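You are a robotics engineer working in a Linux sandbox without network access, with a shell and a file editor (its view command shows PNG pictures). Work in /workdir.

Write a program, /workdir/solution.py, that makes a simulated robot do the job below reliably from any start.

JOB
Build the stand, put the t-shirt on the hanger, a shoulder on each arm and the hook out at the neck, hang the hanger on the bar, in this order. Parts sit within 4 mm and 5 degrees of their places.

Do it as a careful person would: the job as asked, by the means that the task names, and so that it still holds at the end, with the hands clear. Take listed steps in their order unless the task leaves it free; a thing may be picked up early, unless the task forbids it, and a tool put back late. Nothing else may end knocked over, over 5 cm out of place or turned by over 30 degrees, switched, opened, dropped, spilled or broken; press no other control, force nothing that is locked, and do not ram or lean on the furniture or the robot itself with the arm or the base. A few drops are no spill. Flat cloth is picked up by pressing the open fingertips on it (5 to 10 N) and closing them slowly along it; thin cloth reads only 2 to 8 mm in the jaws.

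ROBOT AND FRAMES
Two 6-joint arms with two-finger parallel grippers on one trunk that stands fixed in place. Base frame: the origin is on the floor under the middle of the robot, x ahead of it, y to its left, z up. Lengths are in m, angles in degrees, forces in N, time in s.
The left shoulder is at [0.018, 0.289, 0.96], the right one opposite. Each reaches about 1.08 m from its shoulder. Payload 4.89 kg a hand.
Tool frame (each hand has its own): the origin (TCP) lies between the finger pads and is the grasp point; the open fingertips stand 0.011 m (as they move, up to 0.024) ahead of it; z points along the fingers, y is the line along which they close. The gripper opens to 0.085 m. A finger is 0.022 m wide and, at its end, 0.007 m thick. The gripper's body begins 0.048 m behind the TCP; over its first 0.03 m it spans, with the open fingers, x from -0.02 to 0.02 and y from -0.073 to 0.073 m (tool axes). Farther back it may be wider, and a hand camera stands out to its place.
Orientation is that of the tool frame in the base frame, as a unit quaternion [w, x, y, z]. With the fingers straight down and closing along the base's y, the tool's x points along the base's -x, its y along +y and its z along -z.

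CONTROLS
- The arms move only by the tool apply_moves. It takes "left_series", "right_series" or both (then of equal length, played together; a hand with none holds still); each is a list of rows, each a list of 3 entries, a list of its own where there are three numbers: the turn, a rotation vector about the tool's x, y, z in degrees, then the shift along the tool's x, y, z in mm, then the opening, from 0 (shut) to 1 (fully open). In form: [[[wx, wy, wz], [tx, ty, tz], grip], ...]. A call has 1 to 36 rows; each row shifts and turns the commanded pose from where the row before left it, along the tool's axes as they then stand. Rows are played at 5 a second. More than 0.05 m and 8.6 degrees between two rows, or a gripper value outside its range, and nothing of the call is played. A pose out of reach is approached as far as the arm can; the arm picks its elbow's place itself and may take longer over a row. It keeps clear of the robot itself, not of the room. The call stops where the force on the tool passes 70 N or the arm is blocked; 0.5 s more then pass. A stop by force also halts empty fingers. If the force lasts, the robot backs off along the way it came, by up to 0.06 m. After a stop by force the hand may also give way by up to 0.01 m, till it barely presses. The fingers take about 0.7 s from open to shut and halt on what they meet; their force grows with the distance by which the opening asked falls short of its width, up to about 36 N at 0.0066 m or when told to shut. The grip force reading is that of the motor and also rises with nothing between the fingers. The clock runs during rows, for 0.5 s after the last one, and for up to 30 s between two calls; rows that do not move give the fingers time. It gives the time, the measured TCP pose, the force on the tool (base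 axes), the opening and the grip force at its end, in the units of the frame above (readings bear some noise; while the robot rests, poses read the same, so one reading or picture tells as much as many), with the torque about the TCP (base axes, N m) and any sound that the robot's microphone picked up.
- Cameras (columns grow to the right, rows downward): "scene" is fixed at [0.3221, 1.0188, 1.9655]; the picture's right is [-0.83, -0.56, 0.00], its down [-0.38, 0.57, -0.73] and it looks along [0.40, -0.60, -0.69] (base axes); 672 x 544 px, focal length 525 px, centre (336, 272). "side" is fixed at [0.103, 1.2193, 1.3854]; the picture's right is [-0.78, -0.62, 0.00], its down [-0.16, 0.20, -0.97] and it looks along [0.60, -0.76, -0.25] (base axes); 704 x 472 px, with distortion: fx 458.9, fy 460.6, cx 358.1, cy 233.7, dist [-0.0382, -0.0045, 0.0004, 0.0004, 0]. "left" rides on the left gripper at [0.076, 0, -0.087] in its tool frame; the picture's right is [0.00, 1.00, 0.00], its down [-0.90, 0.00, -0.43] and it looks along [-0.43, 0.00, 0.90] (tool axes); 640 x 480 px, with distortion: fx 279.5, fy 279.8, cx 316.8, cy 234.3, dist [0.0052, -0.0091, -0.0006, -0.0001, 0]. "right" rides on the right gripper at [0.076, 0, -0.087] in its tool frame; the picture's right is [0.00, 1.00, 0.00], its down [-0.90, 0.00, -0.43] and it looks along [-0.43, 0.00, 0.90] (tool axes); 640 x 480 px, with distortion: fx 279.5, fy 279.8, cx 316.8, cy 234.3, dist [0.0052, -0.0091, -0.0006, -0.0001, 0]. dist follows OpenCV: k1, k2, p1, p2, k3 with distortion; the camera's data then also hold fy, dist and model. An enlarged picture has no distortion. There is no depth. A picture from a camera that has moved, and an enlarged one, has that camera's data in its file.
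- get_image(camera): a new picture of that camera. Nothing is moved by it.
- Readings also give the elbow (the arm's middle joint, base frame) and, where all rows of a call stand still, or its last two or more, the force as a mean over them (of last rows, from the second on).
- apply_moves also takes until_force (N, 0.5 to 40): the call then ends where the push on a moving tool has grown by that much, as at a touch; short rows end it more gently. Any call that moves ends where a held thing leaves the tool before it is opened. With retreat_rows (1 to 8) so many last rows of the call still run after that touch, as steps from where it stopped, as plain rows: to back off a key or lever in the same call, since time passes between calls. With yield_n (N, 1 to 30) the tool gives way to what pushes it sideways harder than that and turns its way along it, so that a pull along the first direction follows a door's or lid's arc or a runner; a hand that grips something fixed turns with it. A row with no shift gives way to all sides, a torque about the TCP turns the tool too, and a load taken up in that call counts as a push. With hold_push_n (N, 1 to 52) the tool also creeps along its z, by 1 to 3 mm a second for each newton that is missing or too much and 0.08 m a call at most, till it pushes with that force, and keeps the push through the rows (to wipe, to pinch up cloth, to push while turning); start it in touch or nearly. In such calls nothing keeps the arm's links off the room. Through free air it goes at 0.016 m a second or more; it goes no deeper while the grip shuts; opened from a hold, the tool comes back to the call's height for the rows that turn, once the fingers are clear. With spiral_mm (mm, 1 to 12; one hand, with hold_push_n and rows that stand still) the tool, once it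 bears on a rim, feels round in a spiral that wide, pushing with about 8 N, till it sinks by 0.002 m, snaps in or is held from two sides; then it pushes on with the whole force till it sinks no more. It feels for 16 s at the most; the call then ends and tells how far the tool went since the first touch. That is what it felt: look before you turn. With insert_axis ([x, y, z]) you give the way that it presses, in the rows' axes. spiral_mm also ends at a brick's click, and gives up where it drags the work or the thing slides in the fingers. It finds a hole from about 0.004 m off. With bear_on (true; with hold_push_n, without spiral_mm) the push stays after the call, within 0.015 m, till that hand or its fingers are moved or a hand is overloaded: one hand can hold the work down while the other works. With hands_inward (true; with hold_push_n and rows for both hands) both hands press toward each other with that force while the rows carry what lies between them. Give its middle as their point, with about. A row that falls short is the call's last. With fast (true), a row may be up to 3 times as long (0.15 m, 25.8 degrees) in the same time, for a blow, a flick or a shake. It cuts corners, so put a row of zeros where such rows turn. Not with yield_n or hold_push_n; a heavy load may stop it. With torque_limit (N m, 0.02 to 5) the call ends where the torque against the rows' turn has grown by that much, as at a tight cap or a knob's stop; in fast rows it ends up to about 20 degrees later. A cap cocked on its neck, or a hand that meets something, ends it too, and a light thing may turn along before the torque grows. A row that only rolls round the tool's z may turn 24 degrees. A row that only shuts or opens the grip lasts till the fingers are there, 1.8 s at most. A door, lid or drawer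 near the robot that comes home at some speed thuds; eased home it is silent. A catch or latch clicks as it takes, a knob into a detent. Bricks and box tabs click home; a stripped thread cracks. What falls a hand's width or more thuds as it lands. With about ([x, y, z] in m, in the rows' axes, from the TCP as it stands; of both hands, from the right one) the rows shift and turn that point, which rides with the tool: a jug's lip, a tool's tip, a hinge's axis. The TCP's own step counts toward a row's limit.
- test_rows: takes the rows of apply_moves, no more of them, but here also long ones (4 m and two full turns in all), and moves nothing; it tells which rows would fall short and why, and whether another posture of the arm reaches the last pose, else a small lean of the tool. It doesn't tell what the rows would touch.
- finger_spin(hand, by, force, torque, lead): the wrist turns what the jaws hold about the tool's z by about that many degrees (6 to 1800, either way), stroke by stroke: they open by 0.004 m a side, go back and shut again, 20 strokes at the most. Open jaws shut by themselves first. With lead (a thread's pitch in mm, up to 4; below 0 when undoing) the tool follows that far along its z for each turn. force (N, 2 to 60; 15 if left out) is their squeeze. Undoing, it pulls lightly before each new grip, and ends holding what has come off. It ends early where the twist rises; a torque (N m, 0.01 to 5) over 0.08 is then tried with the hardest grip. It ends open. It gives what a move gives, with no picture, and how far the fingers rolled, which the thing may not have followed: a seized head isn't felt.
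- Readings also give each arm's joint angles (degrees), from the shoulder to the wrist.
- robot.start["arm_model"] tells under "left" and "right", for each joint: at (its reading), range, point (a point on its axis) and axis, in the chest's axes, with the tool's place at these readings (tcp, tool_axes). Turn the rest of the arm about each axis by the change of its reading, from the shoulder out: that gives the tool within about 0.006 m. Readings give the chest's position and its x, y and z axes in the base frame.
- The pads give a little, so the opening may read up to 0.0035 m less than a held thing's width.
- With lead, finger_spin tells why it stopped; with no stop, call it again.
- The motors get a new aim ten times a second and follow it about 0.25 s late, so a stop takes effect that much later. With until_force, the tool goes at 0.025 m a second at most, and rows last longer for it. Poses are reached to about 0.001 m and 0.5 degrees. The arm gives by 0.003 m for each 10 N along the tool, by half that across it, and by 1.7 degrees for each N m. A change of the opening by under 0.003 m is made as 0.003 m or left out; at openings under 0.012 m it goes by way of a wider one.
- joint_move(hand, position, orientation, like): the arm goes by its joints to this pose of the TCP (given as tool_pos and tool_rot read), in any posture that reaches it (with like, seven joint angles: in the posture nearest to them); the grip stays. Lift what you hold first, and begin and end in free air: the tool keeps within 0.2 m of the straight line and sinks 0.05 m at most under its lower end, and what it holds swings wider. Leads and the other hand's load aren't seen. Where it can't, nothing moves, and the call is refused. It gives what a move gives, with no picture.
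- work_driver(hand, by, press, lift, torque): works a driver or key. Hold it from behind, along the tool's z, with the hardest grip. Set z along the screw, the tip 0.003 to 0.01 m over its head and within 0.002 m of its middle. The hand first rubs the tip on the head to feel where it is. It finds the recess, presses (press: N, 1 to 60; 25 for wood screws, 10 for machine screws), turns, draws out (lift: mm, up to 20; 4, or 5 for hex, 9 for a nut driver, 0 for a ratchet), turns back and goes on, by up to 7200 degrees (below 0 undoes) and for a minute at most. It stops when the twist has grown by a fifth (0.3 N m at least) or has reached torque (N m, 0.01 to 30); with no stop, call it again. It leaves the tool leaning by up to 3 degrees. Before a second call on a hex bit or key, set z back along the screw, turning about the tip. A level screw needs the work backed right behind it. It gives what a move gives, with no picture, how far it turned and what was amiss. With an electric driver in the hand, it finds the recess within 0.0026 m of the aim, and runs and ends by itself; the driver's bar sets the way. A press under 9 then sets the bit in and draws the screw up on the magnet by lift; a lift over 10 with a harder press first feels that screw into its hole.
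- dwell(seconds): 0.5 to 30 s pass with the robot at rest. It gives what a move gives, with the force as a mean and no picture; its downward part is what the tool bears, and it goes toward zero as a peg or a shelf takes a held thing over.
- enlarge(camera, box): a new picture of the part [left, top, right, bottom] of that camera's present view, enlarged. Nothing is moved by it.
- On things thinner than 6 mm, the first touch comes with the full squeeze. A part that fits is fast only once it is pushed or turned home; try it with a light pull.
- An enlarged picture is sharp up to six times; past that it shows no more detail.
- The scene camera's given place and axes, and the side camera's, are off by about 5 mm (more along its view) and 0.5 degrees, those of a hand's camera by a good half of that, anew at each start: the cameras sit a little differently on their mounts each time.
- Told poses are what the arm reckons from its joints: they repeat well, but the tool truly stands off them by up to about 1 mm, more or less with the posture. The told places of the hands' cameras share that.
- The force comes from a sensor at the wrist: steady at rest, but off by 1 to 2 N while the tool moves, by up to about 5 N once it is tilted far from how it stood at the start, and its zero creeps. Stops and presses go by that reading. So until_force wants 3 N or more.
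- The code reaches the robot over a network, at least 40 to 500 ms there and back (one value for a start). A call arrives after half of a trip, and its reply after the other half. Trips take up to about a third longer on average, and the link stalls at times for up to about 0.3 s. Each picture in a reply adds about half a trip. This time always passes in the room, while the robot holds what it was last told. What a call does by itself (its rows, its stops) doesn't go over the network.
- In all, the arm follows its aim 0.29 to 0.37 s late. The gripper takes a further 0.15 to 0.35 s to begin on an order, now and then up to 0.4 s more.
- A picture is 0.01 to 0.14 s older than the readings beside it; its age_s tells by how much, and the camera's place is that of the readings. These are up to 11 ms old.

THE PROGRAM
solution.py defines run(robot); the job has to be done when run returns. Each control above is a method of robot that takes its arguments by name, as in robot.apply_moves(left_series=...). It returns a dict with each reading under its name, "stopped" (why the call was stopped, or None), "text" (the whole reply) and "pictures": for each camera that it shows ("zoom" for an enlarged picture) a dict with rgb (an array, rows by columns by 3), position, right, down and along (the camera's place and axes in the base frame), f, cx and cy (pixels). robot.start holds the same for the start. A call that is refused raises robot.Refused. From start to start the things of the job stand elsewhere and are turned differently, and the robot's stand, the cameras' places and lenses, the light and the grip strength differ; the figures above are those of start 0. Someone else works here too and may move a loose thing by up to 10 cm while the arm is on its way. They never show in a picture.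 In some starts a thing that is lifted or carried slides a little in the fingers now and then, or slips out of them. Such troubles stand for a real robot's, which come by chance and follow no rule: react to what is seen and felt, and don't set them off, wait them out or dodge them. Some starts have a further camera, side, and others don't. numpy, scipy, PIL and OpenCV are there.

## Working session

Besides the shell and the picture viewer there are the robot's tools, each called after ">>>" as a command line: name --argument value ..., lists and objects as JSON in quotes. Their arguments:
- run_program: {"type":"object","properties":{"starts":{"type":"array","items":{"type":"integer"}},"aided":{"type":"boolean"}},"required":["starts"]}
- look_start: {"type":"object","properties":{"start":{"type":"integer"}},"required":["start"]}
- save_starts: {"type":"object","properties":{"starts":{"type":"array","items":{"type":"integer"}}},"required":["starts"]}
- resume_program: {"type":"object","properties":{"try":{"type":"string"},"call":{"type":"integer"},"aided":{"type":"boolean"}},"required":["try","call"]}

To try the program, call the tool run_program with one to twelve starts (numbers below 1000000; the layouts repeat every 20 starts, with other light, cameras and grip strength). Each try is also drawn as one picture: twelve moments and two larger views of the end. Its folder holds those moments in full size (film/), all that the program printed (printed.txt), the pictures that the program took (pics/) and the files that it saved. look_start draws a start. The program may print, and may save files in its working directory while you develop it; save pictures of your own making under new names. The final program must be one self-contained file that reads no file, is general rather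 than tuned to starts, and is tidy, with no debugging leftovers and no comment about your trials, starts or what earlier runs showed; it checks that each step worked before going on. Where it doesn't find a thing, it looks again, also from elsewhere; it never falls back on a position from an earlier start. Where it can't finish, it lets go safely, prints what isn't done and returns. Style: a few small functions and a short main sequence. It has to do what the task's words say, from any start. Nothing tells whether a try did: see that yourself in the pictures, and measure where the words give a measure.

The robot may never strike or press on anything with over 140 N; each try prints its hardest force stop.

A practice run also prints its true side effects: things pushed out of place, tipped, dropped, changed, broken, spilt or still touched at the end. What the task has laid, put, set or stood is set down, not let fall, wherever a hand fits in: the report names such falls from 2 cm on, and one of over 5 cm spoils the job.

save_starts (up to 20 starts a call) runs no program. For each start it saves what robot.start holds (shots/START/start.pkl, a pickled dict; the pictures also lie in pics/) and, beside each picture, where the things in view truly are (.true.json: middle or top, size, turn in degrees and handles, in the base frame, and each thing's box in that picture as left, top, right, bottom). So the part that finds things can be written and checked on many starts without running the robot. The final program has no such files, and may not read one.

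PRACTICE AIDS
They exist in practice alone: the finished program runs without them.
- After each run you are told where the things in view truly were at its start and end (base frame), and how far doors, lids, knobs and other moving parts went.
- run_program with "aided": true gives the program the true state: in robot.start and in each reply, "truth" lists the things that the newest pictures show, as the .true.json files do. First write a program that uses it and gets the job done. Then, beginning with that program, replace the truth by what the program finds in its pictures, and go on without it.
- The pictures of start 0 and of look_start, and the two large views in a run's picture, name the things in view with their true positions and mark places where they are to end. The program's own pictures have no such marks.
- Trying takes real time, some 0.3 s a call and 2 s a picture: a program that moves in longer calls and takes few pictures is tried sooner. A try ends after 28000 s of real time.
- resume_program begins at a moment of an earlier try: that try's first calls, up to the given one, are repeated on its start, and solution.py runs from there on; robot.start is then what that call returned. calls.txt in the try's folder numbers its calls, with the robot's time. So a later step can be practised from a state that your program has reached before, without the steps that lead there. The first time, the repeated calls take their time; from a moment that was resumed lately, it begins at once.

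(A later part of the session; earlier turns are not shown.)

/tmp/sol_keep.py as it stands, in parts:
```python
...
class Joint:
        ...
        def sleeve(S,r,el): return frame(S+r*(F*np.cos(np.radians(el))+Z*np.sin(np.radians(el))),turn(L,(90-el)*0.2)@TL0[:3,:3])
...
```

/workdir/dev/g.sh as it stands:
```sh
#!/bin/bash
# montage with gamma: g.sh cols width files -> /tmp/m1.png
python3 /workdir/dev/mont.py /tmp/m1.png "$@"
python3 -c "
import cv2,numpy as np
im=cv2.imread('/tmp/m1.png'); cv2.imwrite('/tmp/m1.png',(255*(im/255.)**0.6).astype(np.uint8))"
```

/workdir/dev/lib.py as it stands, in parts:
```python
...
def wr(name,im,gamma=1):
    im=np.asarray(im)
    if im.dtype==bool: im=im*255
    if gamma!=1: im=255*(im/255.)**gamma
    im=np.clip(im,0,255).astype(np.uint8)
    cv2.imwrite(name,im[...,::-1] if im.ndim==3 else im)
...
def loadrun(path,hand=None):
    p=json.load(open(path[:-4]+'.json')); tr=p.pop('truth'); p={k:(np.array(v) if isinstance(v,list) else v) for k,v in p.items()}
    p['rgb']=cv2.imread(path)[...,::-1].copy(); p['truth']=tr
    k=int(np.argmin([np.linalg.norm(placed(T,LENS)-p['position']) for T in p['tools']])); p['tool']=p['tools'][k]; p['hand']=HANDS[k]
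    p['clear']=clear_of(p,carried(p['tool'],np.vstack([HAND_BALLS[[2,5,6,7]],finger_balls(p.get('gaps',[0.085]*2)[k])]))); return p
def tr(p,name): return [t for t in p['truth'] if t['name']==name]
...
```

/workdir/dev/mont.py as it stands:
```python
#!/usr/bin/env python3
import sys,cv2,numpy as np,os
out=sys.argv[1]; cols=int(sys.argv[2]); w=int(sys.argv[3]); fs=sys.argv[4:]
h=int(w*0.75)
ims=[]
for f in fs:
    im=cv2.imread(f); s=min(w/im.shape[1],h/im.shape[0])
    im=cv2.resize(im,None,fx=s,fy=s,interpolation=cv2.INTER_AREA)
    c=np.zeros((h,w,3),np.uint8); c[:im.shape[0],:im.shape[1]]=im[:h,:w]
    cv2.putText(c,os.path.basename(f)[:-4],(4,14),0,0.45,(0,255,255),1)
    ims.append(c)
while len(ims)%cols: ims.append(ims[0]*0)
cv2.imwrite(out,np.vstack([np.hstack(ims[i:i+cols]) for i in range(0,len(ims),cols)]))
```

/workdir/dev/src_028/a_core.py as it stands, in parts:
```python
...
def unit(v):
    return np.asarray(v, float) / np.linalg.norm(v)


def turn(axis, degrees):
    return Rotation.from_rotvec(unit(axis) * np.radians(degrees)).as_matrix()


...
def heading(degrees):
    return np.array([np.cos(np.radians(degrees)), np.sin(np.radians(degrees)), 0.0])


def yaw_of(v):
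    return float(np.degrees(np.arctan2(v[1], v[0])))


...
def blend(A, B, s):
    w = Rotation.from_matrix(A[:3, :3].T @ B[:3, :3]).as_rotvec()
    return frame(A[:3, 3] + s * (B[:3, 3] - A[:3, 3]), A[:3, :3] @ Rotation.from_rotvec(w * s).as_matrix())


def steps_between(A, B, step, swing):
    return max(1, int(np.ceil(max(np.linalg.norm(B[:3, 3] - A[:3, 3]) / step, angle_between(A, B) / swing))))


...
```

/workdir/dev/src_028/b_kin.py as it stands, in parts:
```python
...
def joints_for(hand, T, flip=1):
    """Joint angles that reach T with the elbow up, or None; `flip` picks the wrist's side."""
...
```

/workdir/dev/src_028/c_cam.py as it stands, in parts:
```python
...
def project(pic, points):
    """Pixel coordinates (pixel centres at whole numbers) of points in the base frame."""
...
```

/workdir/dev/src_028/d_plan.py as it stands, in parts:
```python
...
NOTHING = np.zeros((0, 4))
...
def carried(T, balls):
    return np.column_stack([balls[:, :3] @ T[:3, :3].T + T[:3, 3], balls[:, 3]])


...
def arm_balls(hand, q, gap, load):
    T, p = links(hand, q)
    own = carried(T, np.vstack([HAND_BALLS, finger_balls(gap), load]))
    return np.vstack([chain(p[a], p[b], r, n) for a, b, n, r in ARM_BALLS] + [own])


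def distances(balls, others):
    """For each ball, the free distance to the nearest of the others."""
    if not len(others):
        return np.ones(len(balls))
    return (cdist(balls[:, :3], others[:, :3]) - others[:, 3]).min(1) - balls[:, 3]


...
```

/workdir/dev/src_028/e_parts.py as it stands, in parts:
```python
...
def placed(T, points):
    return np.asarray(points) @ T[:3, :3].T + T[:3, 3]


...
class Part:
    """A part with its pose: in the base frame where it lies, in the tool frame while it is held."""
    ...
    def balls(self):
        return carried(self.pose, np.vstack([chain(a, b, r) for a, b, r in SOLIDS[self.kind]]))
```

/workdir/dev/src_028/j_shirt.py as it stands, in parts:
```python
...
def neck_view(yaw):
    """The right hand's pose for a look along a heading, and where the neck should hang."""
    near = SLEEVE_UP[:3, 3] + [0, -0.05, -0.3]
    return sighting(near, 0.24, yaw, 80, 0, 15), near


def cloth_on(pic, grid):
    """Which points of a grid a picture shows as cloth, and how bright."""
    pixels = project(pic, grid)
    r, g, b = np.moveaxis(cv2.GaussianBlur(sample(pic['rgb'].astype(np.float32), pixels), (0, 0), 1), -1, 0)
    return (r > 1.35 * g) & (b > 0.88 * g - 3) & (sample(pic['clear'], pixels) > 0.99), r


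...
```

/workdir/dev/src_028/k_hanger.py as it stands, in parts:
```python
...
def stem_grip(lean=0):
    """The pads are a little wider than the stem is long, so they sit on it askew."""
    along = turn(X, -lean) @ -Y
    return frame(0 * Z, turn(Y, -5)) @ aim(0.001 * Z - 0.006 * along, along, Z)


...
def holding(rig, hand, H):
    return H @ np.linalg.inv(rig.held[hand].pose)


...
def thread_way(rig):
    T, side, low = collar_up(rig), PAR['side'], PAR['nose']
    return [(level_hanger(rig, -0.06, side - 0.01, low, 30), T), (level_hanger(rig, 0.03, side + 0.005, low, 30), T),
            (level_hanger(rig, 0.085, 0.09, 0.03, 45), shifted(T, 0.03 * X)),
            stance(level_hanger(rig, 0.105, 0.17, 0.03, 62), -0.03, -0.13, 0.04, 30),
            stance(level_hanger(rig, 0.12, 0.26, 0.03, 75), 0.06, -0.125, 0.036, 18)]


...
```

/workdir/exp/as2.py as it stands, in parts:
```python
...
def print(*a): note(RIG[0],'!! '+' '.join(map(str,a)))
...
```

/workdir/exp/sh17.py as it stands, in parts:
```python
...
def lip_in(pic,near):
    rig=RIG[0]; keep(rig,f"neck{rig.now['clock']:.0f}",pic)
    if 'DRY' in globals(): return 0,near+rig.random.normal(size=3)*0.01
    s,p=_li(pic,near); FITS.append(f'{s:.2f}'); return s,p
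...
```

```bash
cd /workdir && cut -c1-40 runs/028_start116/log.txt | grep -v "stop"; sed -n '50,112p' runs/028_start116/calls.txt | cut -c1-70 | awk '{printf "%s | ", $0} NR%2==0 {print ""}'; dev/g.sh 3 600 runs/028_start102/film/11* runs/028_start103/film/11* runs/028_start113/film/09* runs/028_start113/e_right.png runs/028_start118/e_right.png runs/028_start116/e_right.png
```

```text
[11:23:52 t=0.0] {'height': 0.045} 
[11:23:54 t=1.6] cal 3.1,0.9,-2.0 #1:75
[11:23:55 t=3.4] cal -1.5,-1.2,1.4 #2:77
[11:25:55 t=140.9] sleeve err [-1,-1,-1]
[11:30:41 t=165.4] neck az -100 at [57,1
[11:32:32 t=172.2] d gaps 0.0016 0.0016 
[11:38:26 t=187.1] mouth gaps 0.0851 0.0
[11:45:09 t=207.2] pick left hanger 1.00
[11:50:16 t=222.8] e gaps 0.0064 0.0016 
[11:53:25 t=229.4] i gaps 0.0064 0.0021 
[11:55:45 t=235.6] l gaps 0.0069 0.0016 
[11:56:47 t=238.2] p gaps 0.0069 0.0016 
[11:59:58 t=247.2] q gaps 0.0069 0.0168 
[12:04:16 t=263.8] z0 gaps 0.0851 0.0048
50 117.1 s get_image | 51 120.5 s apply_moves | 
52 120.8 s get_image | 53 122.8 s apply_moves | 
54 126.5 s apply_moves | 55 126.9 s get_image | 
56 130.2 s apply_moves | 57 130.5 s get_image | 
58 132.7 s apply_moves | 59 138.6 s apply_moves | 
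60 138.8 s enlarge | 61 140.9 s apply_moves | 
62 141.2 s enlarge | 63 146.4 s apply_moves | 
64 151.3 s apply_moves | 65 153.0 s apply_moves | 
66 155.1 s apply_moves | 67 163.2 s apply_moves | 
68 163.6 s get_image | 69 165.4 s apply_moves | 
70 165.7 s get_image | 71 168.2 s apply_moves | 
72 170.7 s apply_moves | 73 172.2 s apply_moves | 
74 172.5 s get_image | 75 175.9 s apply_moves | 
76 181.2 s apply_moves | 77 183.1 s apply_moves | 
78 184.8 s apply_moves | 79 187.1 s apply_moves | 
80 187.4 s get_image | 81 192.6 s apply_moves | 
82 192.9 s enlarge | 83 199.4 s apply_moves | 
84 203.7 s apply_moves | 85 205.3 s apply_moves | 
86 207.2 s apply_moves | 87 210.1 s apply_moves | 
88 213.6 s apply_moves | 89 221.7 s apply_moves | 
90 222.8 s apply_moves | 91 223.1 s get_image | 
92 229.4 s apply_moves | 93 229.8 s get_image | 
94 230.3 s get_image | 95 230.8 s enlarge | 
96 235.6 s apply_moves | 97 235.9 s get_image | 
98 238.2 s apply_moves | 99 238.5 s get_image | 
100 240.2 s apply_moves | 101 241.9 s apply_moves | 
102 247.2 s apply_moves | 103 247.5 s enlarge | 
104 249.3 s apply_moves | 105 253.0 s apply_moves | 
106 254.9 s apply_moves | 107 256.6 s apply_moves | 
108 258.3 s apply_moves | 109 263.8 s apply_moves | 
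110 264.1 s enlarge | 111 264.8 s get_image | 
112 265.3 s get_image | 
```

View /tmp/m1.png

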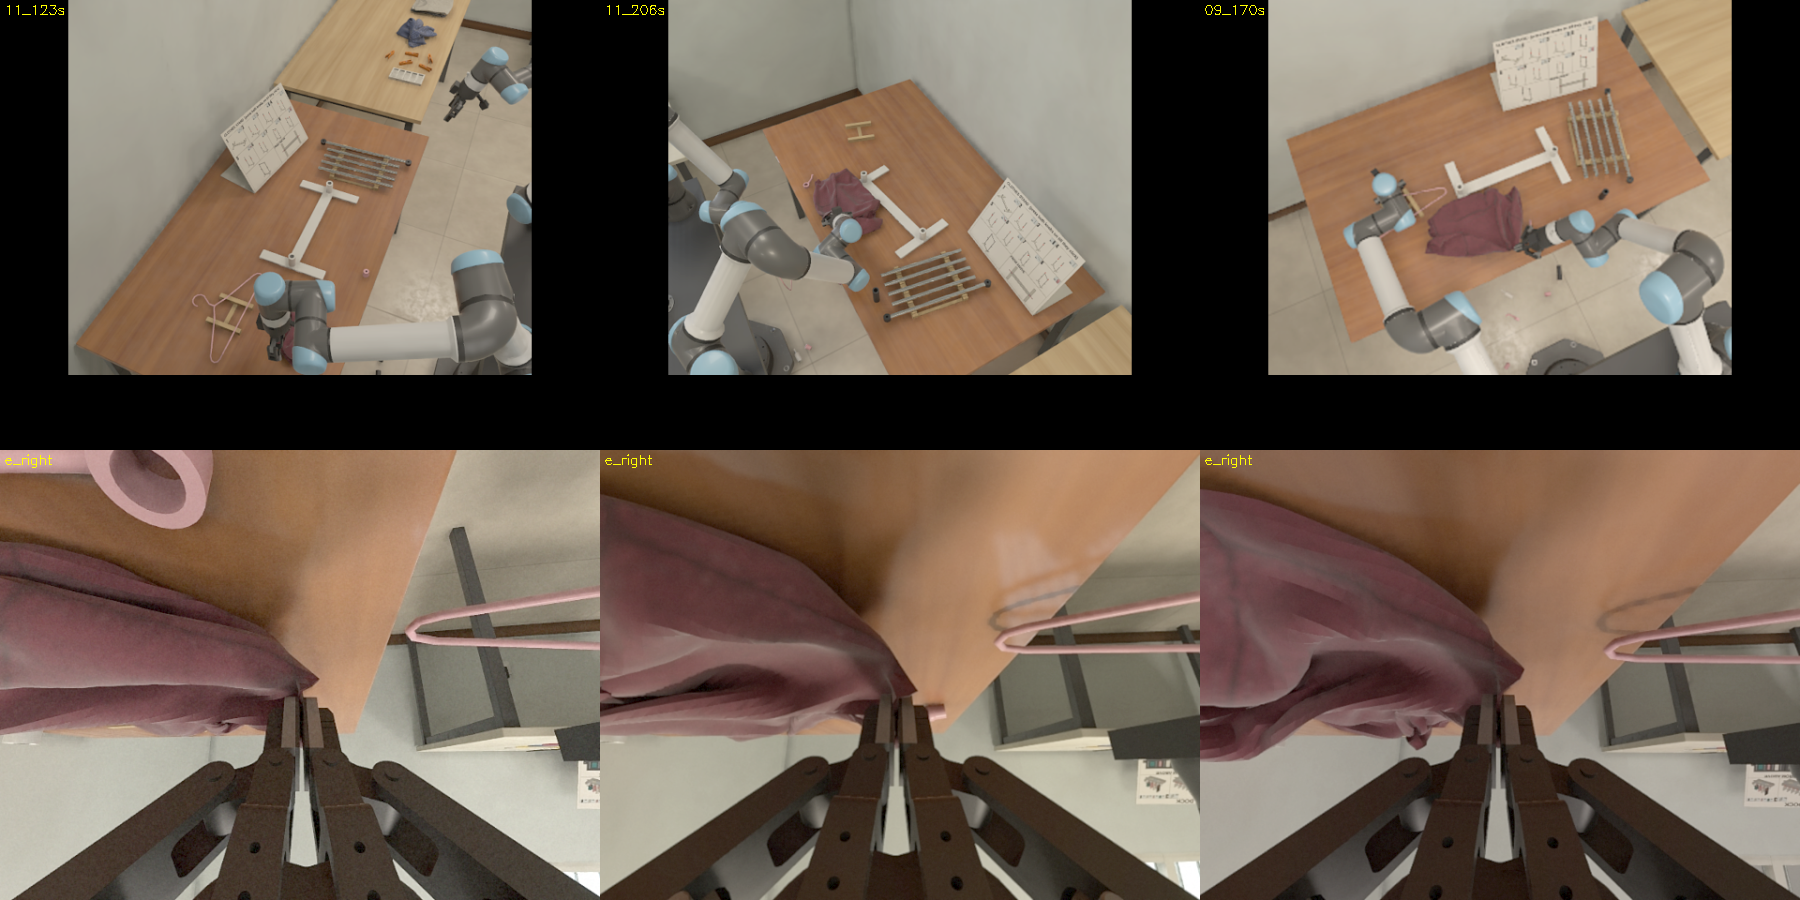

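```bash
cd /workdir && ls runs/028_start113 runs/028_start113/film runs/028_start103/film | tr '\n' ' '; tail -32 runs/028_start113/calls.txt | head -16 | cut -c1-200; tail -8 runs/028_start103/calls.txt; grep -l "passed its limit" runs/0{17,22,24,25,26}_*/log.txt | while read f; do echo $f; grep -h "stop stopped.*limit" $f | cut -c11-120; done; dev/g.sh 2 800 runs/028_start103/film/10* runs/028_start113/film/10*
```

```text
runs/028_start103/film: 00_0s.png 01_15s.png 02_33s.png 03_45s.png 04_65s.png 05_78s.png 06_95s.png 07_109s.png 08_132s.png 09_152s.png 10_188s.png 11_206s.png  runs/028_start113: calls.txt d_right.json d_right.png e_right.json e_right.png film film.png fit001.pkl fit002.pkl fit003.pkl heap0.json heap0.png heap1.json heap1.png i_left.json i_left.png i_right.json i_right.png i_scene.json i_scene.png log.txt mouth_left.json mouth_left.png neck132.json neck132.png neck133.json neck133.png pics printed.txt re_right.json re_right.png ri_left.json ri_left.png ri_right.json ri_right.png ri_scene.json ri_scene.png solution.py  runs/028_start113/film: 00_0s.png 01_20s.png 02_32s.png 03_49s.png 04_66s.png 05_80s.png 06_99s.png 07_116s.png 08_140s.png 09_170s.png 10_195s.png 11_228s.png 74 154.0 s apply_moves
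75 154.1 s get_image
76 159.3 s apply_moves
77 159.4 s enlarge
78 165.3 s apply_moves
79 169.7 s apply_moves
80 171.1 s apply_moves
81 173.0 s apply_moves
82 181.1 s apply_moves
83 183.5 s apply_moves
84 187.0 s apply_moves
85 195.4 s apply_moves
86 196.4 s apply_moves
87 197.4 s apply_moves
88 197.6 s get_image
89 199.0 s apply_moves
77 184.4 s apply_moves
78 187.9 s apply_moves
79 195.6 s apply_moves
80 196.8 s apply_moves
81 197.1 s get_image
82 202.2 s apply_moves
83 203.8 s apply_moves
84 206.2 s apply_moves
runs/017_start11/log.txt
runs/022_start24/log.txt
t=1041.9]    stop stopped in row 9 (left hand): the force on the tool passed its limit at 86 N (the readings a
runs/024_start1/log.txt
t=165.5]    stop stopped in row 10 (left hand): the force on the tool passed its limit at 95 N (the readings a
runs/025_start24/log.txt
t=904.4]    stop stopped in row 3 (left hand): the force on the tool passed its limit at 89 N (the readings ar
t=907.0]    stop stopped in row 6 (left hand): the force on the tool passed its limit at 101 N (the readings a
t=908.4]    stop stopped in row 3 (left hand): the force on the tool passed its limit at 101 N (the readings a
t=909.7]    stop stopped in row 3 (left hand): the force on the tool passed its limit at 106 N (the readings a
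t=911.1]    stop stopped in row 3 (left hand): the force on the tool passed its limit at 87 N (the readings ar
t=912.6]    stop stopped in row 4 (left hand): the force on the tool passed its limit at 108 N (the readings a
runs/026_start1/log.txt
t=206.2]    stop stopped in row 7 (left hand): the force on the tool passed its limit at 70 N (the readings ar
runs/026_start11/log.txt
t=51.6]    stop stopped in row 14 (right hand): the force on the tool passed its limit at 70 N (the readings a
runs/026_start16/log.txt
t=220.6]    stop stopped in row 3 (left hand): the force on the tool passed its limit at 98 N (the readings ar
runs/026_start5/log.txt
t=49.8]    stop stopped in row 12 (right hand): the force on the tool passed its limit at 138 N (the readings 
t=220.2]    stop stopped in row 2 (right hand): the force on the tool passed its limit at 86 N (the readings a
```

View /tmp/m1.png

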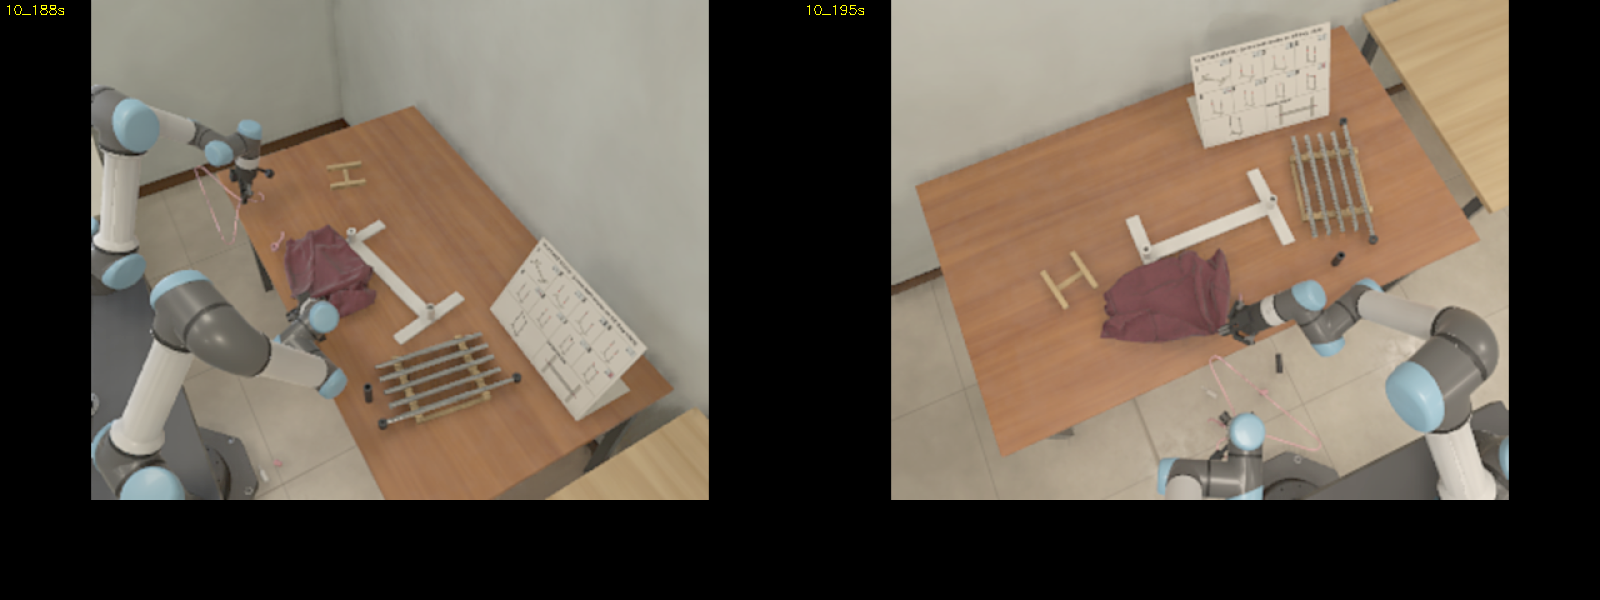

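```bash
cd /workdir && grep -B3 -A2 "passed its limit" runs/024_start1/log.txt | cut -c11-260; echo; grep -B2 -A1 "stop stopped.*limit at 98" runs/026_start16/log.txt | cut -c11-260; echo;  grep -B1 -A1 "passed its limit" runs/017_start11/log.txt | cut -c11-260; python3 - <<'EOF'
exec(open('/workdir/dev/lib.py').read())
for n,bx,by,yaw,row in ((113,.927,-.067,89,4),(103,.856,.036,101,21)):
    class R: pass
    rig=R(); c=np.array([bx,by,.782]); rig.sockets={'left':c+.2*heading(yaw),'right':c-.2*heading(yaw)}; rig.held={'left':Part('hanger',np.linalg.inv(stem_grip()))}
    way=thread_way(rig); L=[holding(rig,'left',H) for H,_ in way]; Rr=[T for _,T in way]; k=0
    for i in range(len(way)-1):
        m=max(steps_between(L[i],L[i+1],.02,8),steps_between(Rr[i],Rr[i+1],.02,8))
        for j in range(m):
            k+=1; A,B=blend(L[i],L[i+1],(j+1)/m),blend(Rr[i],Rr[i+1],(j+1)/m)
            if row-4<=k<=row:
                qa,qb=joints_for('left',A),joints_for('right',B); a=arm_balls('left',qa,.006,NOTHING); b=arm_balls('right',qb,.002,NOTHING)
                h=carried(A,rig.held['left'].balls())
                print(n,k,A[:3,3].round(3),qa.round(0),'arm',distances(a,b).min().round(3),'hanger-right',distances(h,b).min().round(3),'nose',placed(A@rig.held['left'].pose,[-.186,0,-.104]).round(3))
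EOF
```

```text
t=155.7] i gaps 0.0048 0.0016 F [ 7.7  7.  -3.5] neckR [-51,-5,31] hanger [-16,0,-22] tilt 82/52 yaw -165.0 neckH [-102,-7,-149] 
t=159.3] j gaps 0.0088 0.0016 F [11.4  9.3 -8. ] neckR [-54,-3,29] hanger [-25,-0,-19] tilt 82/43 yaw -166.0 neckH [-144,-6,-102] 
t=162.3] k gaps 0.0179 0.0016 F [  7.9   7.9 -10. ] neckR [-55,-3,32] hanger [-41,1,-11] tilt 93/32 yaw 109.0 neckH [-173,-5,-44] 
t=165.5]    stop stopped in row 10 (left hand): the force on the tool passed its limit at 95 N (the readings are from after the [] 
t=165.5] !! GAVE UP the collar does not follow: stopped in row 10 (left hand): the force on the tool passed its limit at 95 N (the readings are from after the stop); the commanded pose is now the measured one 

t=216.4] k gaps 0.0081 0.0049 F [-1.3 34.8  3.2] neckR [-13,12,10] tcp [200,-7,-89] FL [ 29.2522  -1.9037 -14.2908] TL [ 0.1022 -0.3821  0.3434] hanger [2,-5,4] tilt 81 dyaw -7 neckH [189,-3,-105] sl ['104,-85,-244', '-109,-23,-153'] 
t=218.7] l gaps 0.0084 0.0027 F [  4.2 -52.9  -7.8] neckR [-14,11,12] tcp [201,0,-63] FL [-50.441    6.5453  21.6658] TL [-0.192  -0.5941 -0.1576] hanger [3,-5,5] tilt 79 dyaw -10 neckH [189,3,-81] sl ['145,-73,-225', '-93,-27,-159'] 
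t=220.6]    stop stopped in row 3 (left hand): the force on the tool passed its limit at 98 N (the readings are from after the  [] 
t=220.6] !! GAVE UP Failed('the collar does not follow: stopped in row 3 (left hand): the force on the tool passed its limit at 98 N (the readings are from after the stop); the commanded pose is now the measured one') 

gaps 0.0088 0.0035 F [ 12.4  16.2 -25.6] [-8.7 -9.  21. ] T [0.07, -0.48, -0.1] neck [0.489, -0.039, 1.244] [(-135.0, 24)]
 in row 7 (left hand): the force on the tool passed its limit at 83 N (the readings are from after the stop); the commanded pose is now the measured one off L [0.03112289 0.03663761 0.01708196] R [-0.0128 -0.0134 -0.0176]
gaps 0.0101 0.0024 F [-0.6  3.4 -5.7] [-2.1 -2.1  2.1] T [0.13, -0.55, -0.02] neck [0.48, -0.049, 1.232] [(-134.0, 17)]
113 1 [0.382 0.096 0.749] [ 28.  24. 131. 156.  90. -46.] arm 0.146 hanger-right 0.048 nose [0.593 0.065 0.743]
113 2 [0.4   0.096 0.749] [ 27.  25. 129. 154.  90. -47.] arm 0.13 hanger-right 0.04 nose [0.612 0.065 0.743]
113 3 [0.419 0.097 0.749] [ 26.  26. 127. 153.  90. -48.] arm 0.114 hanger-right 0.035 nose [0.63  0.065 0.743]
113 4 [0.437 0.097 0.749] [ 25.  27. 125. 152.  90. -49.] arm 0.099 hanger-right 0.033 nose [0.648 0.065 0.743]
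```

```bash
cd /workdir
cat > dev/necks.py <<'EOF'
exec(open('/workdir/dev/lib.py').read())
import re
def neck_sets(runs=('026','028')):
    out=[]
    for r in runs:
        for d in sorted(glob.glob(f'/workdir/runs/{r}_start*')):
            fs=sorted(glob.glob(d+'/neck*.png'),key=lambda f:int(re.findall(r'neck(\d+)',f)[0]))
            for k in range(0,len(fs)-1,2): out.append((os.path.basename(d).replace('_start','/')+f'.{k//2}',fs[k:k+2]))
    return out
def patch(p,N,w=60,h=70,s=2.0):
    down, right = np.mgrid[-h:h:1/s, -w:w:1/s][..., None] / 1000
    grid = N + right * unit(np.cross(N - p['position'], Z)) - down * Z
    uv=project(p,grid).astype(np.float32); im=cv2.remap(p['rgb'],uv[...,0],uv[...,1],cv2.INTER_CUBIC)
    im=(255*np.clip(im/170.,0,1)**0.6).astype(np.uint8).copy(); cv2.circle(im,(int(w*s),int(h*s)),2,(0,255,0),-1); return im
EOF
cat > /tmp/v.py <<'EOF'
exec(open('/workdir/dev/necks.py').read())
ims=[]
for name,fs in neck_sets(('028',)):
    if name.split('/')[1] in ('111.3','111.4','111.5','114.2','114.3','114.4','114.5','127.4','127.5'): continue
    row=[]
    for f in fs:
        p=loadrun(f); N=np.array(tr(p,'t-shirt')[0]['neck']); im=patch(p,N,55,75)
        s,q=lip_in(p,neck_view(70)[1]); d=q-p['position']; n=unit((N-p['position'])*[1,1,0]); q=p['position']+d*((N-p['position'])@n)/(d@n)
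        cv2.circle(im,(int(110+2000*(q-N)@unit(np.cross(n,Z))),int(150-2000*(q-N)[2])),3,(255,255,0),1)
        row.append(im)
    im=np.hstack(row); cv2.putText(im,name[4:],(5,20),0,0.6,(0,255,255),2); ims.append(im)
ims+=[ims[0]*0]*(-len(ims)%4)
wr('/tmp/m1.png',np.vstack([np.hstack(ims[k:k+4]) for k in range(0,len(ims),4)]))
EOF
python3 /tmp/v.py
```

```text
(no output)
```

View /tmp/m1.png

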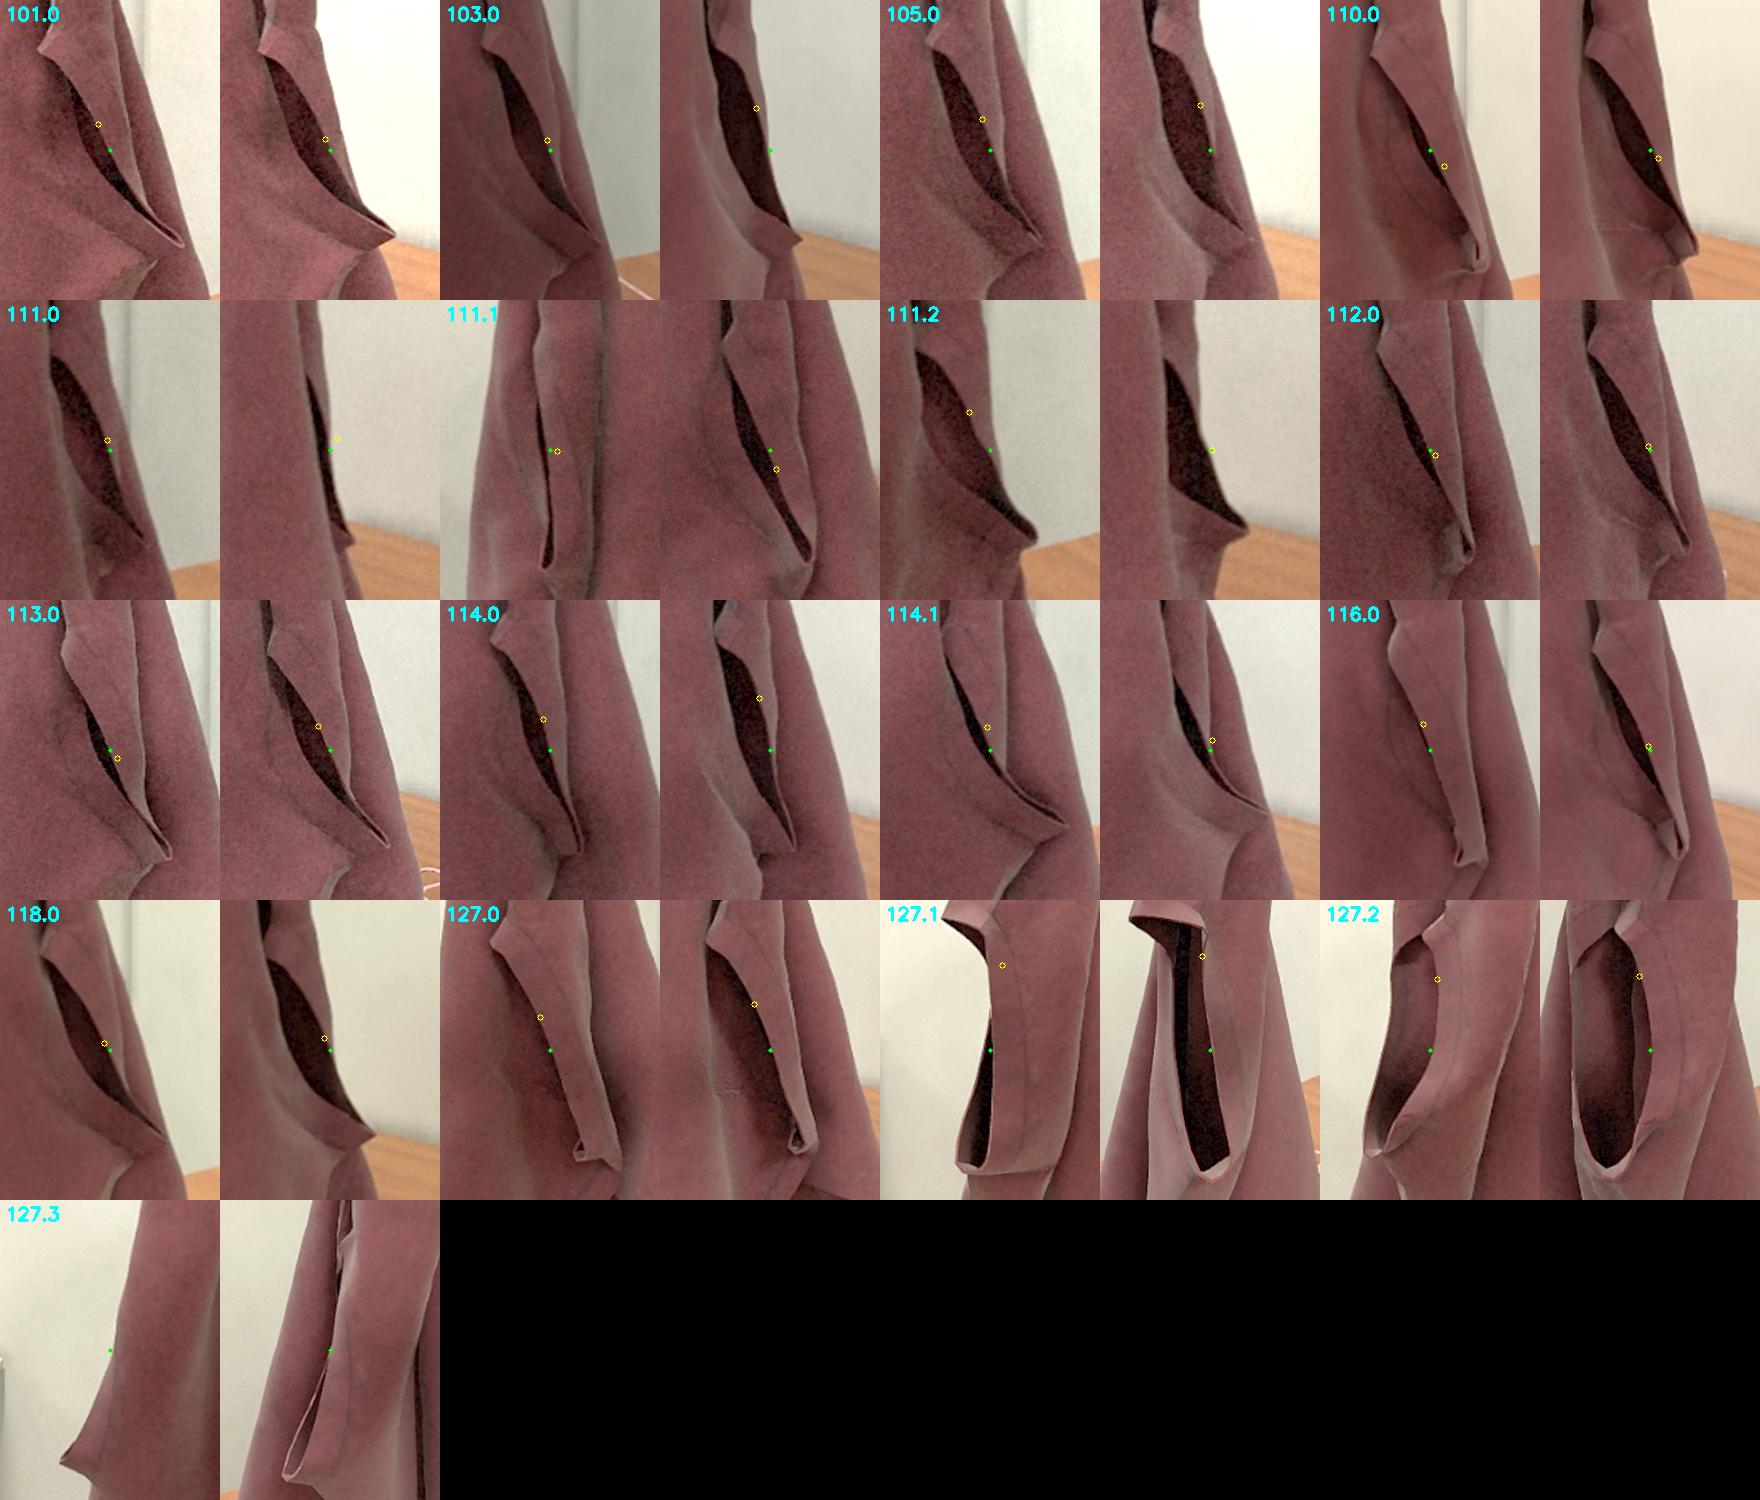

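```bash
cd /workdir && cat > /tmp/v.py <<'EOF'
exec(open('/workdir/dev/necks.py').read())
ims=[]
for n in (116,105,103,101,110,112,113,118,114,111):
    p=loadrun(f'/workdir/runs/028_start{n}/d_right.png')
    im=(255*np.clip(p['rgb']/190.,0,1)**0.6).astype(np.uint8).copy()
    s=tr(p,'t-shirt')[0]; u=project(p,np.array(s['neck'])); cv2.circle(im,tuple(np.round(u).astype(int)),2,(0,255,0),-1)
    im=cv2.resize(im[::-1,::-1][90:330,240:400],None,fx=2,fy=2,interpolation=cv2.INTER_CUBIC)
    cv2.putText(im,str(n),(5,20),0,0.7,(255,255,0),2); ims.append(im)
for name,fs in neck_sets(('026',)):
    if name.startswith('026/13.0'):
        for f in fs:
            p=loadrun(f); N=np.array(tr(p,'t-shirt')[0]['neck']); ims.append(patch(p,N,80,120))
wr('/tmp/m1.png',np.vstack([np.hstack(ims[k:k+6]) for k in range(0,12,6)]))
EOF
python3 /tmp/v.py
```

```text
(no output)
```

View /tmp/m1.png

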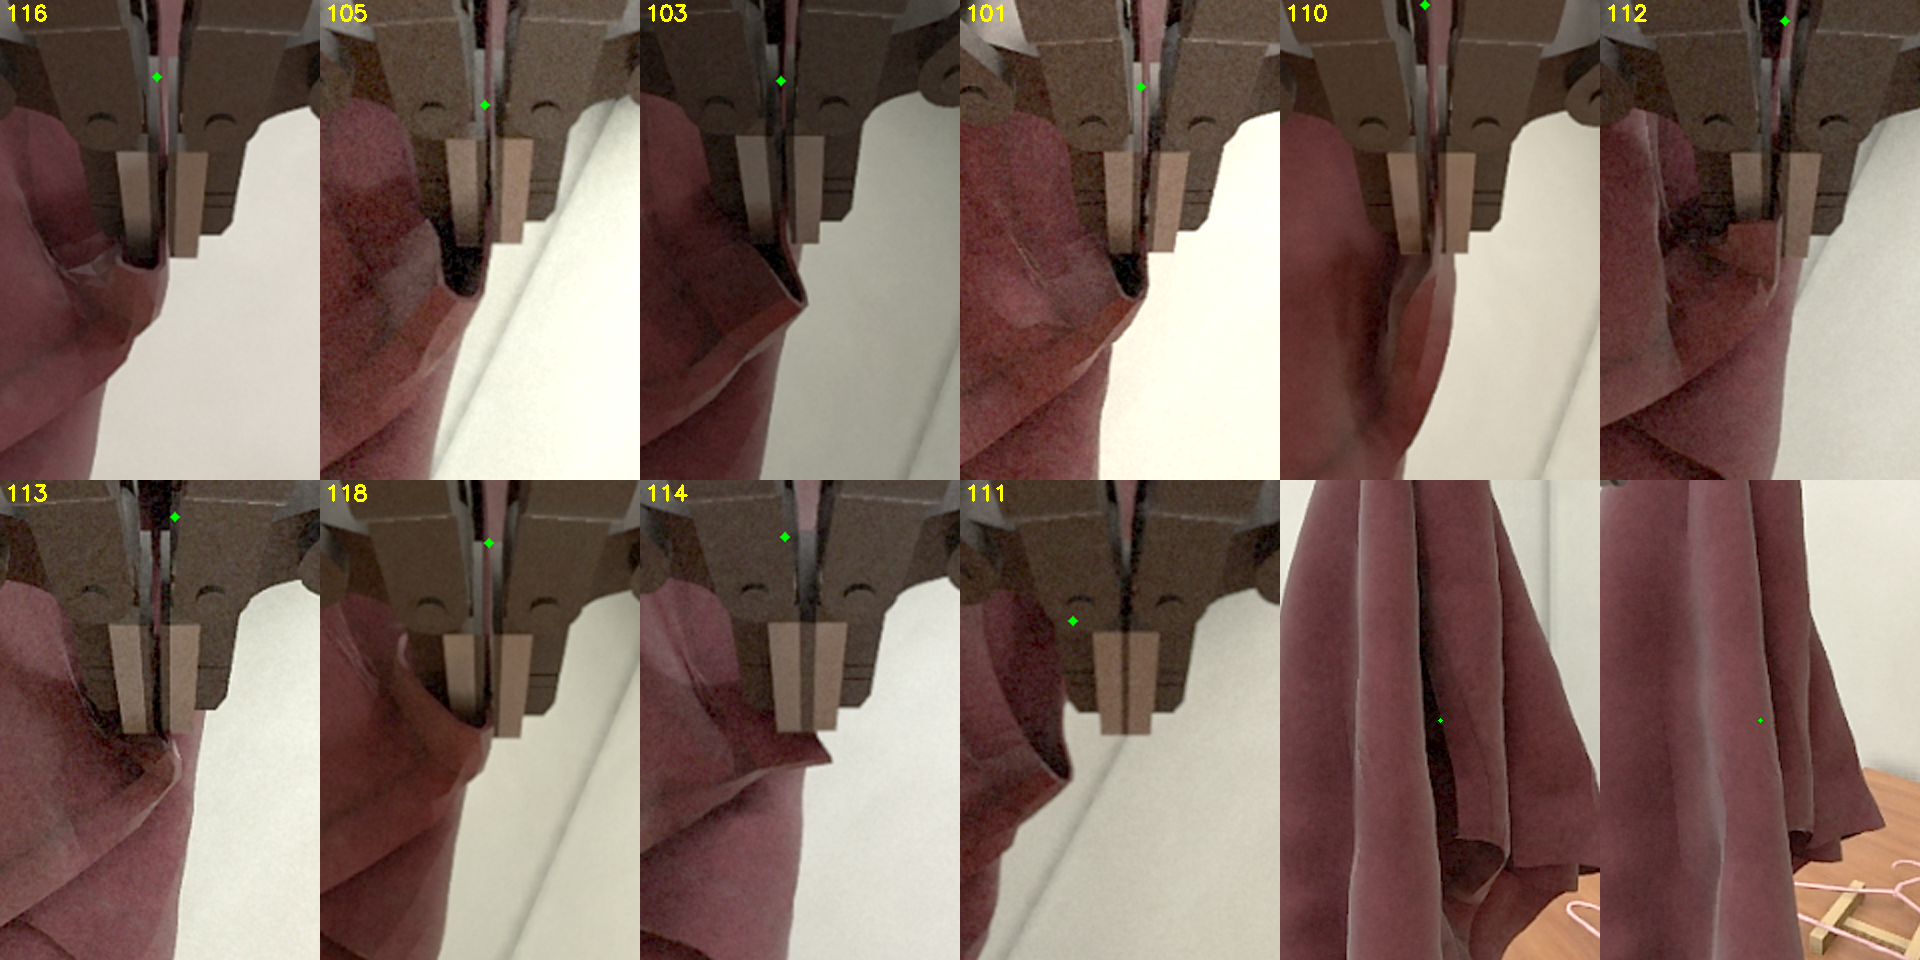

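```bash
cd /workdir && grep -n -A12 "^def crossing\|^def sample" src/*.py | cut -c1-190 && cat > /tmp/v.py <<'EOF'
exec(open('/workdir/dev/necks.py').read())
SLANTS=np.arange(-15,46,10)
def slit_in(pic, middle, spots, half=12):
    across = unit(np.cross(middle - pic['position'], Z))
    down, right = np.mgrid[-half:half+1, -130:130][..., None] / 1000
    darks = []
    for slant in SLANTS:
        cloth, red = cloth_on(pic, middle + (right + np.tan(np.radians(slant)) * down) * across - down * Z)
        darks.append((cloth * np.log(np.clip(np.median(np.r_[red[cloth], 1]) / (red + 1), 1, 4))).mean(0))
    edges = ndimage.correlate1d(darks, [0.15, 0.2, 0.3, 0.35, 0, -0.45, -0.35, -0.2, 0])
    widths = ndimage.correlate1d(np.clip(np.array(darks) / 0.3 - 1, 0, 1), [0.001] * 28 + [0] * 27)
    toward = spots - pic['position']; ahead = middle - pic['position']
    at = np.clip(np.round(130 + 1000 * (toward @ across) * (ahead @ ahead) / (toward @ ahead)), 0, 259).astype(int)
    best = edges.argmax(0)[at]
    return edges[best, at], widths[best, at], SLANTS[best]
for name,fs in neck_sets():
    if name.split('/')[1] in ('111.3','111.4','111.5','114.2','114.3','114.4','114.5','127.4','127.5'): continue
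    ps=[loadrun(f) for f in fs]; N=np.array(tr(ps[1],'t-shirt')[0]['neck']); N0=np.array(tr(ps[0],'t-shirt')[0]['neck'])
    axis=ps[0]['tools'][0][:3,3]+[0.002,0.008,-0.317]
    spots=axis+np.mgrid[-100:101,-100:101,:1].reshape(3,-1).T/1000
    r=np.array([slit_in(p,axis-0.055*Y,spots) for p in ps]); k=r[:,0].sum(0).argmax(); R=turn(Z,50)
    print(name,'az',round(yaw_of(N-axis)),'err f,l,z',((spots[k]-N)@R*1000).round(),'swing',((N-N0)@R*1000).round(),'edge',r[:,0,k].round(2),'w',(r[:,1,k]*1000).round(),'slant',r[:,2,k])
EOF
python3 /tmp/v.py
```

```text
src/f_see.py:27:def sample(image, pixels):
src/f_see.py-28-    flat = pixels.reshape(-1, 2).astype(np.float32)
src/f_see.py-29-    flat = np.resize(flat, (-(-len(flat) // 1000), 1000, 2))
src/f_see.py-30-    values = cv2.remap(image, flat[..., 0], flat[..., 1], cv2.INTER_LINEAR)
src/f_see.py-31-    return values.reshape((-1,) + image.shape[2:])[:pixels.size // 2].reshape(pixels.shape[:-1] + image.shape[2:])
src/f_see.py-32-
src/f_see.py-33-
src/f_see.py-34-class TopView:
src/f_see.py-35-    """Pictures redrawn as a map of a level plane: for each colour, the share of them that show it."""
src/f_see.py-36-
src/f_see.py-37-    def __init__(self, pics, centre, half, pixel):
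src/f_see.py-38-        self.pixel, self.eye = pixel, pics[0]['position']
src/f_see.py-39-        self.corner = np.array(centre) - [half[0], half[1], 0]
--
src/g_find.py:135:def crossing(pics, points):
src/g_find.py-136-    """The point nearest to the lines of sight from each picture's camera through its point."""
src/g_find.py-137-    across = [np.eye(3) - np.outer(d, d) for d in (unit(p - pic['position']) for pic, p in zip(pics, points))]
src/g_find.py-138-    return np.linalg.solve(sum(across), sum(a @ p for a, p in zip(across, points)))
src/g_find.py-139-
src/g_find.py-140-
src/g_find.py-141-def locate(pics, T, solids, play, name):
src/g_find.py-142-    """Fits a round thing, within +-play of T, in one or two pictures; returns the pose on which they agree."""
src/g_find.py-143-    sights = [unit(T[:3, 3] - pic['position']) for pic in pics]
src/g_find.py-144-    first = edge_fit(pics[0], T, solids, np.diag(play), [5 * sights[0]], 0.12)[1]
src/g_find.py-145-    if len(pics) == 1:
src/g_find.py-146-        score, found = edge_fit(pics[0], first, solids, [*0.002 * spokes(sights[0], 4)[:2], 0.006 * sights[0]], [2 * sights[0]])
src/g_find.py-147-    else:
026/1.0 az -100 err f,l,z [ 7. -1. -3.] swing [-5.  3.  0.] edge [1.17 0.95] w [ 6. 14.] slant [25. 25.]
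026/10.0 az -57 err f,l,z [ 7. -1. -2.] swing [-6.  0.  0.] edge [0.85 1.21] w [16. 16.] slant [25. 15.]
026/11.0 az -84 err f,l,z [ 6. -1. -3.] swing [-3.  2.  1.] edge [1.08 1.14] w [14. 20.] slant [25. 15.]
026/12.0 az -104 err f,l,z [7. 1. 1.] swing [-6.  2.  0.] edge [0.93 1.19] w [ 7. 12.] slant [25. 25.]
026/13.0 az -97 err f,l,z [-27. -11.  14.] swing [ 1.  2. -1.] edge [0.55 0.31] w [8. 8.] slant [15. 15.]
026/13.1 az -40 err f,l,z [-105.  -12.   16.] swing [ 1.  2. -1.] edge [0.09 0.17] w [0. 7.] slant [15. 15.]
026/16.0 az -95 err f,l,z [11. -3. -8.] swing [-7.  2.  1.] edge [0.96 1.2 ] w [12. 15.] slant [15. 15.]
026/18.0 az -93 err f,l,z [ 6. -1. -0.] swing [-3.  4.  0.] edge [1.2  1.24] w [ 8. 15.] slant [25. 25.]
026/2.0 az -90 err f,l,z [-3.  2. -1.] swing [ 4. -0.  0.] edge [0.63 1.14] w [10. 20.] slant [15. 15.]
026/5.0 az -84 err f,l,z [ 4. -1.  2.] swing [-5.  1.  0.] edge [1.1  1.11] w [13. 18.] slant [25. 15.]
028/101.0 az -87 err f,l,z [ 8. -4. -5.] swing [-4.  5.  0.] edge [0.94 0.76] w [13. 18.] slant [25. 25.]
028/103.0 az -66 err f,l,z [ 4.  1. -1.] swing [-3.  0.  0.] edge [0.83 1.23] w [13. 17.] slant [15. 15.]
028/105.0 az -82 err f,l,z [10. -4. -2.] swing [-7.  3.  1.] edge [0.92 0.89] w [17. 20.] slant [15. 15.]
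028/110.0 az -76 err f,l,z [ 4. -3.  0.] swing [-3.  2. -1.] edge [1.2  1.16] w [ 9. 18.] slant [25. 25.]
028/111.0 az -53 err f,l,z [ 4. -1.  4.] swing [-3.  2.  0.] edge [1.11 1.2 ] w [14.  5.] slant [15.  5.]
028/111.1 az -127 err f,l,z [-3. 10.  9.] swing [ 0. -8.  0.] edge [0.88 1.1 ] w [ 4. 12.] slant [ 5. 25.]
028/111.2 az -48 err f,l,z [-8.  5. 10.] swing [5. 0. 0.] edge [0.83 1.23] w [14. 16.] slant [25. 15.]
028/112.0 az -91 err f,l,z [10.  1.  2.] swing [-5.  4.  0.] edge [1.17 1.11] w [ 9. 15.] slant [25. 25.]
028/113.0 az -104 err f,l,z [18. -0. -1.] swing [-5.  8. -1.] edge [1.18 1.07] w [ 8. 15.] slant [25. 25.]
028/114.0 az -97 err f,l,z [4. 0. 2.] swing [-3.  1.  1.] edge [1.2  1.11] w [11. 17.] slant [15.  5.]
028/114.1 az -89 err f,l,z [6. 1. 2.] swing [-1.  1.  0.] edge [1.21 0.99] w [7. 9.] slant [25. 15.]
028/116.0 az -99 err f,l,z [11.  2.  1.] swing [-5.  1.  1.] edge [0.5  1.15] w [ 4. 12.] slant [25. 25.]
028/118.0 az -72 err f,l,z [ 5. -1. -1.] swing [-6.  2.  0.] edge [1.17 1.23] w [16. 19.] slant [25. 15.]
028/127.0 az -108 err f,l,z [5. 2. 7.] swing [ 0.  3. -1.] edge [0.75 1.16] w [12. 25.] slant [25. 25.]
028/127.1 az -138 err f,l,z [5. 3. 5.] swing [-0. -1. -1.] edge [0.33 0.9 ] w [ 2. 23.] slant [-5.  5.]
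028/127.2 az -137 err f,l,z [ 2.  2. 11.] swing [ 1. -3.  0.] edge [0.34 0.84] w [ 6. 23.] slant [-5.  5.]
028/127.3 az -160 err f,l,z [67.  8.  7.] swing [-1. -5.  0.] edge [0.03 0.74] w [0. 6.] slant [ 5. -5.]
```

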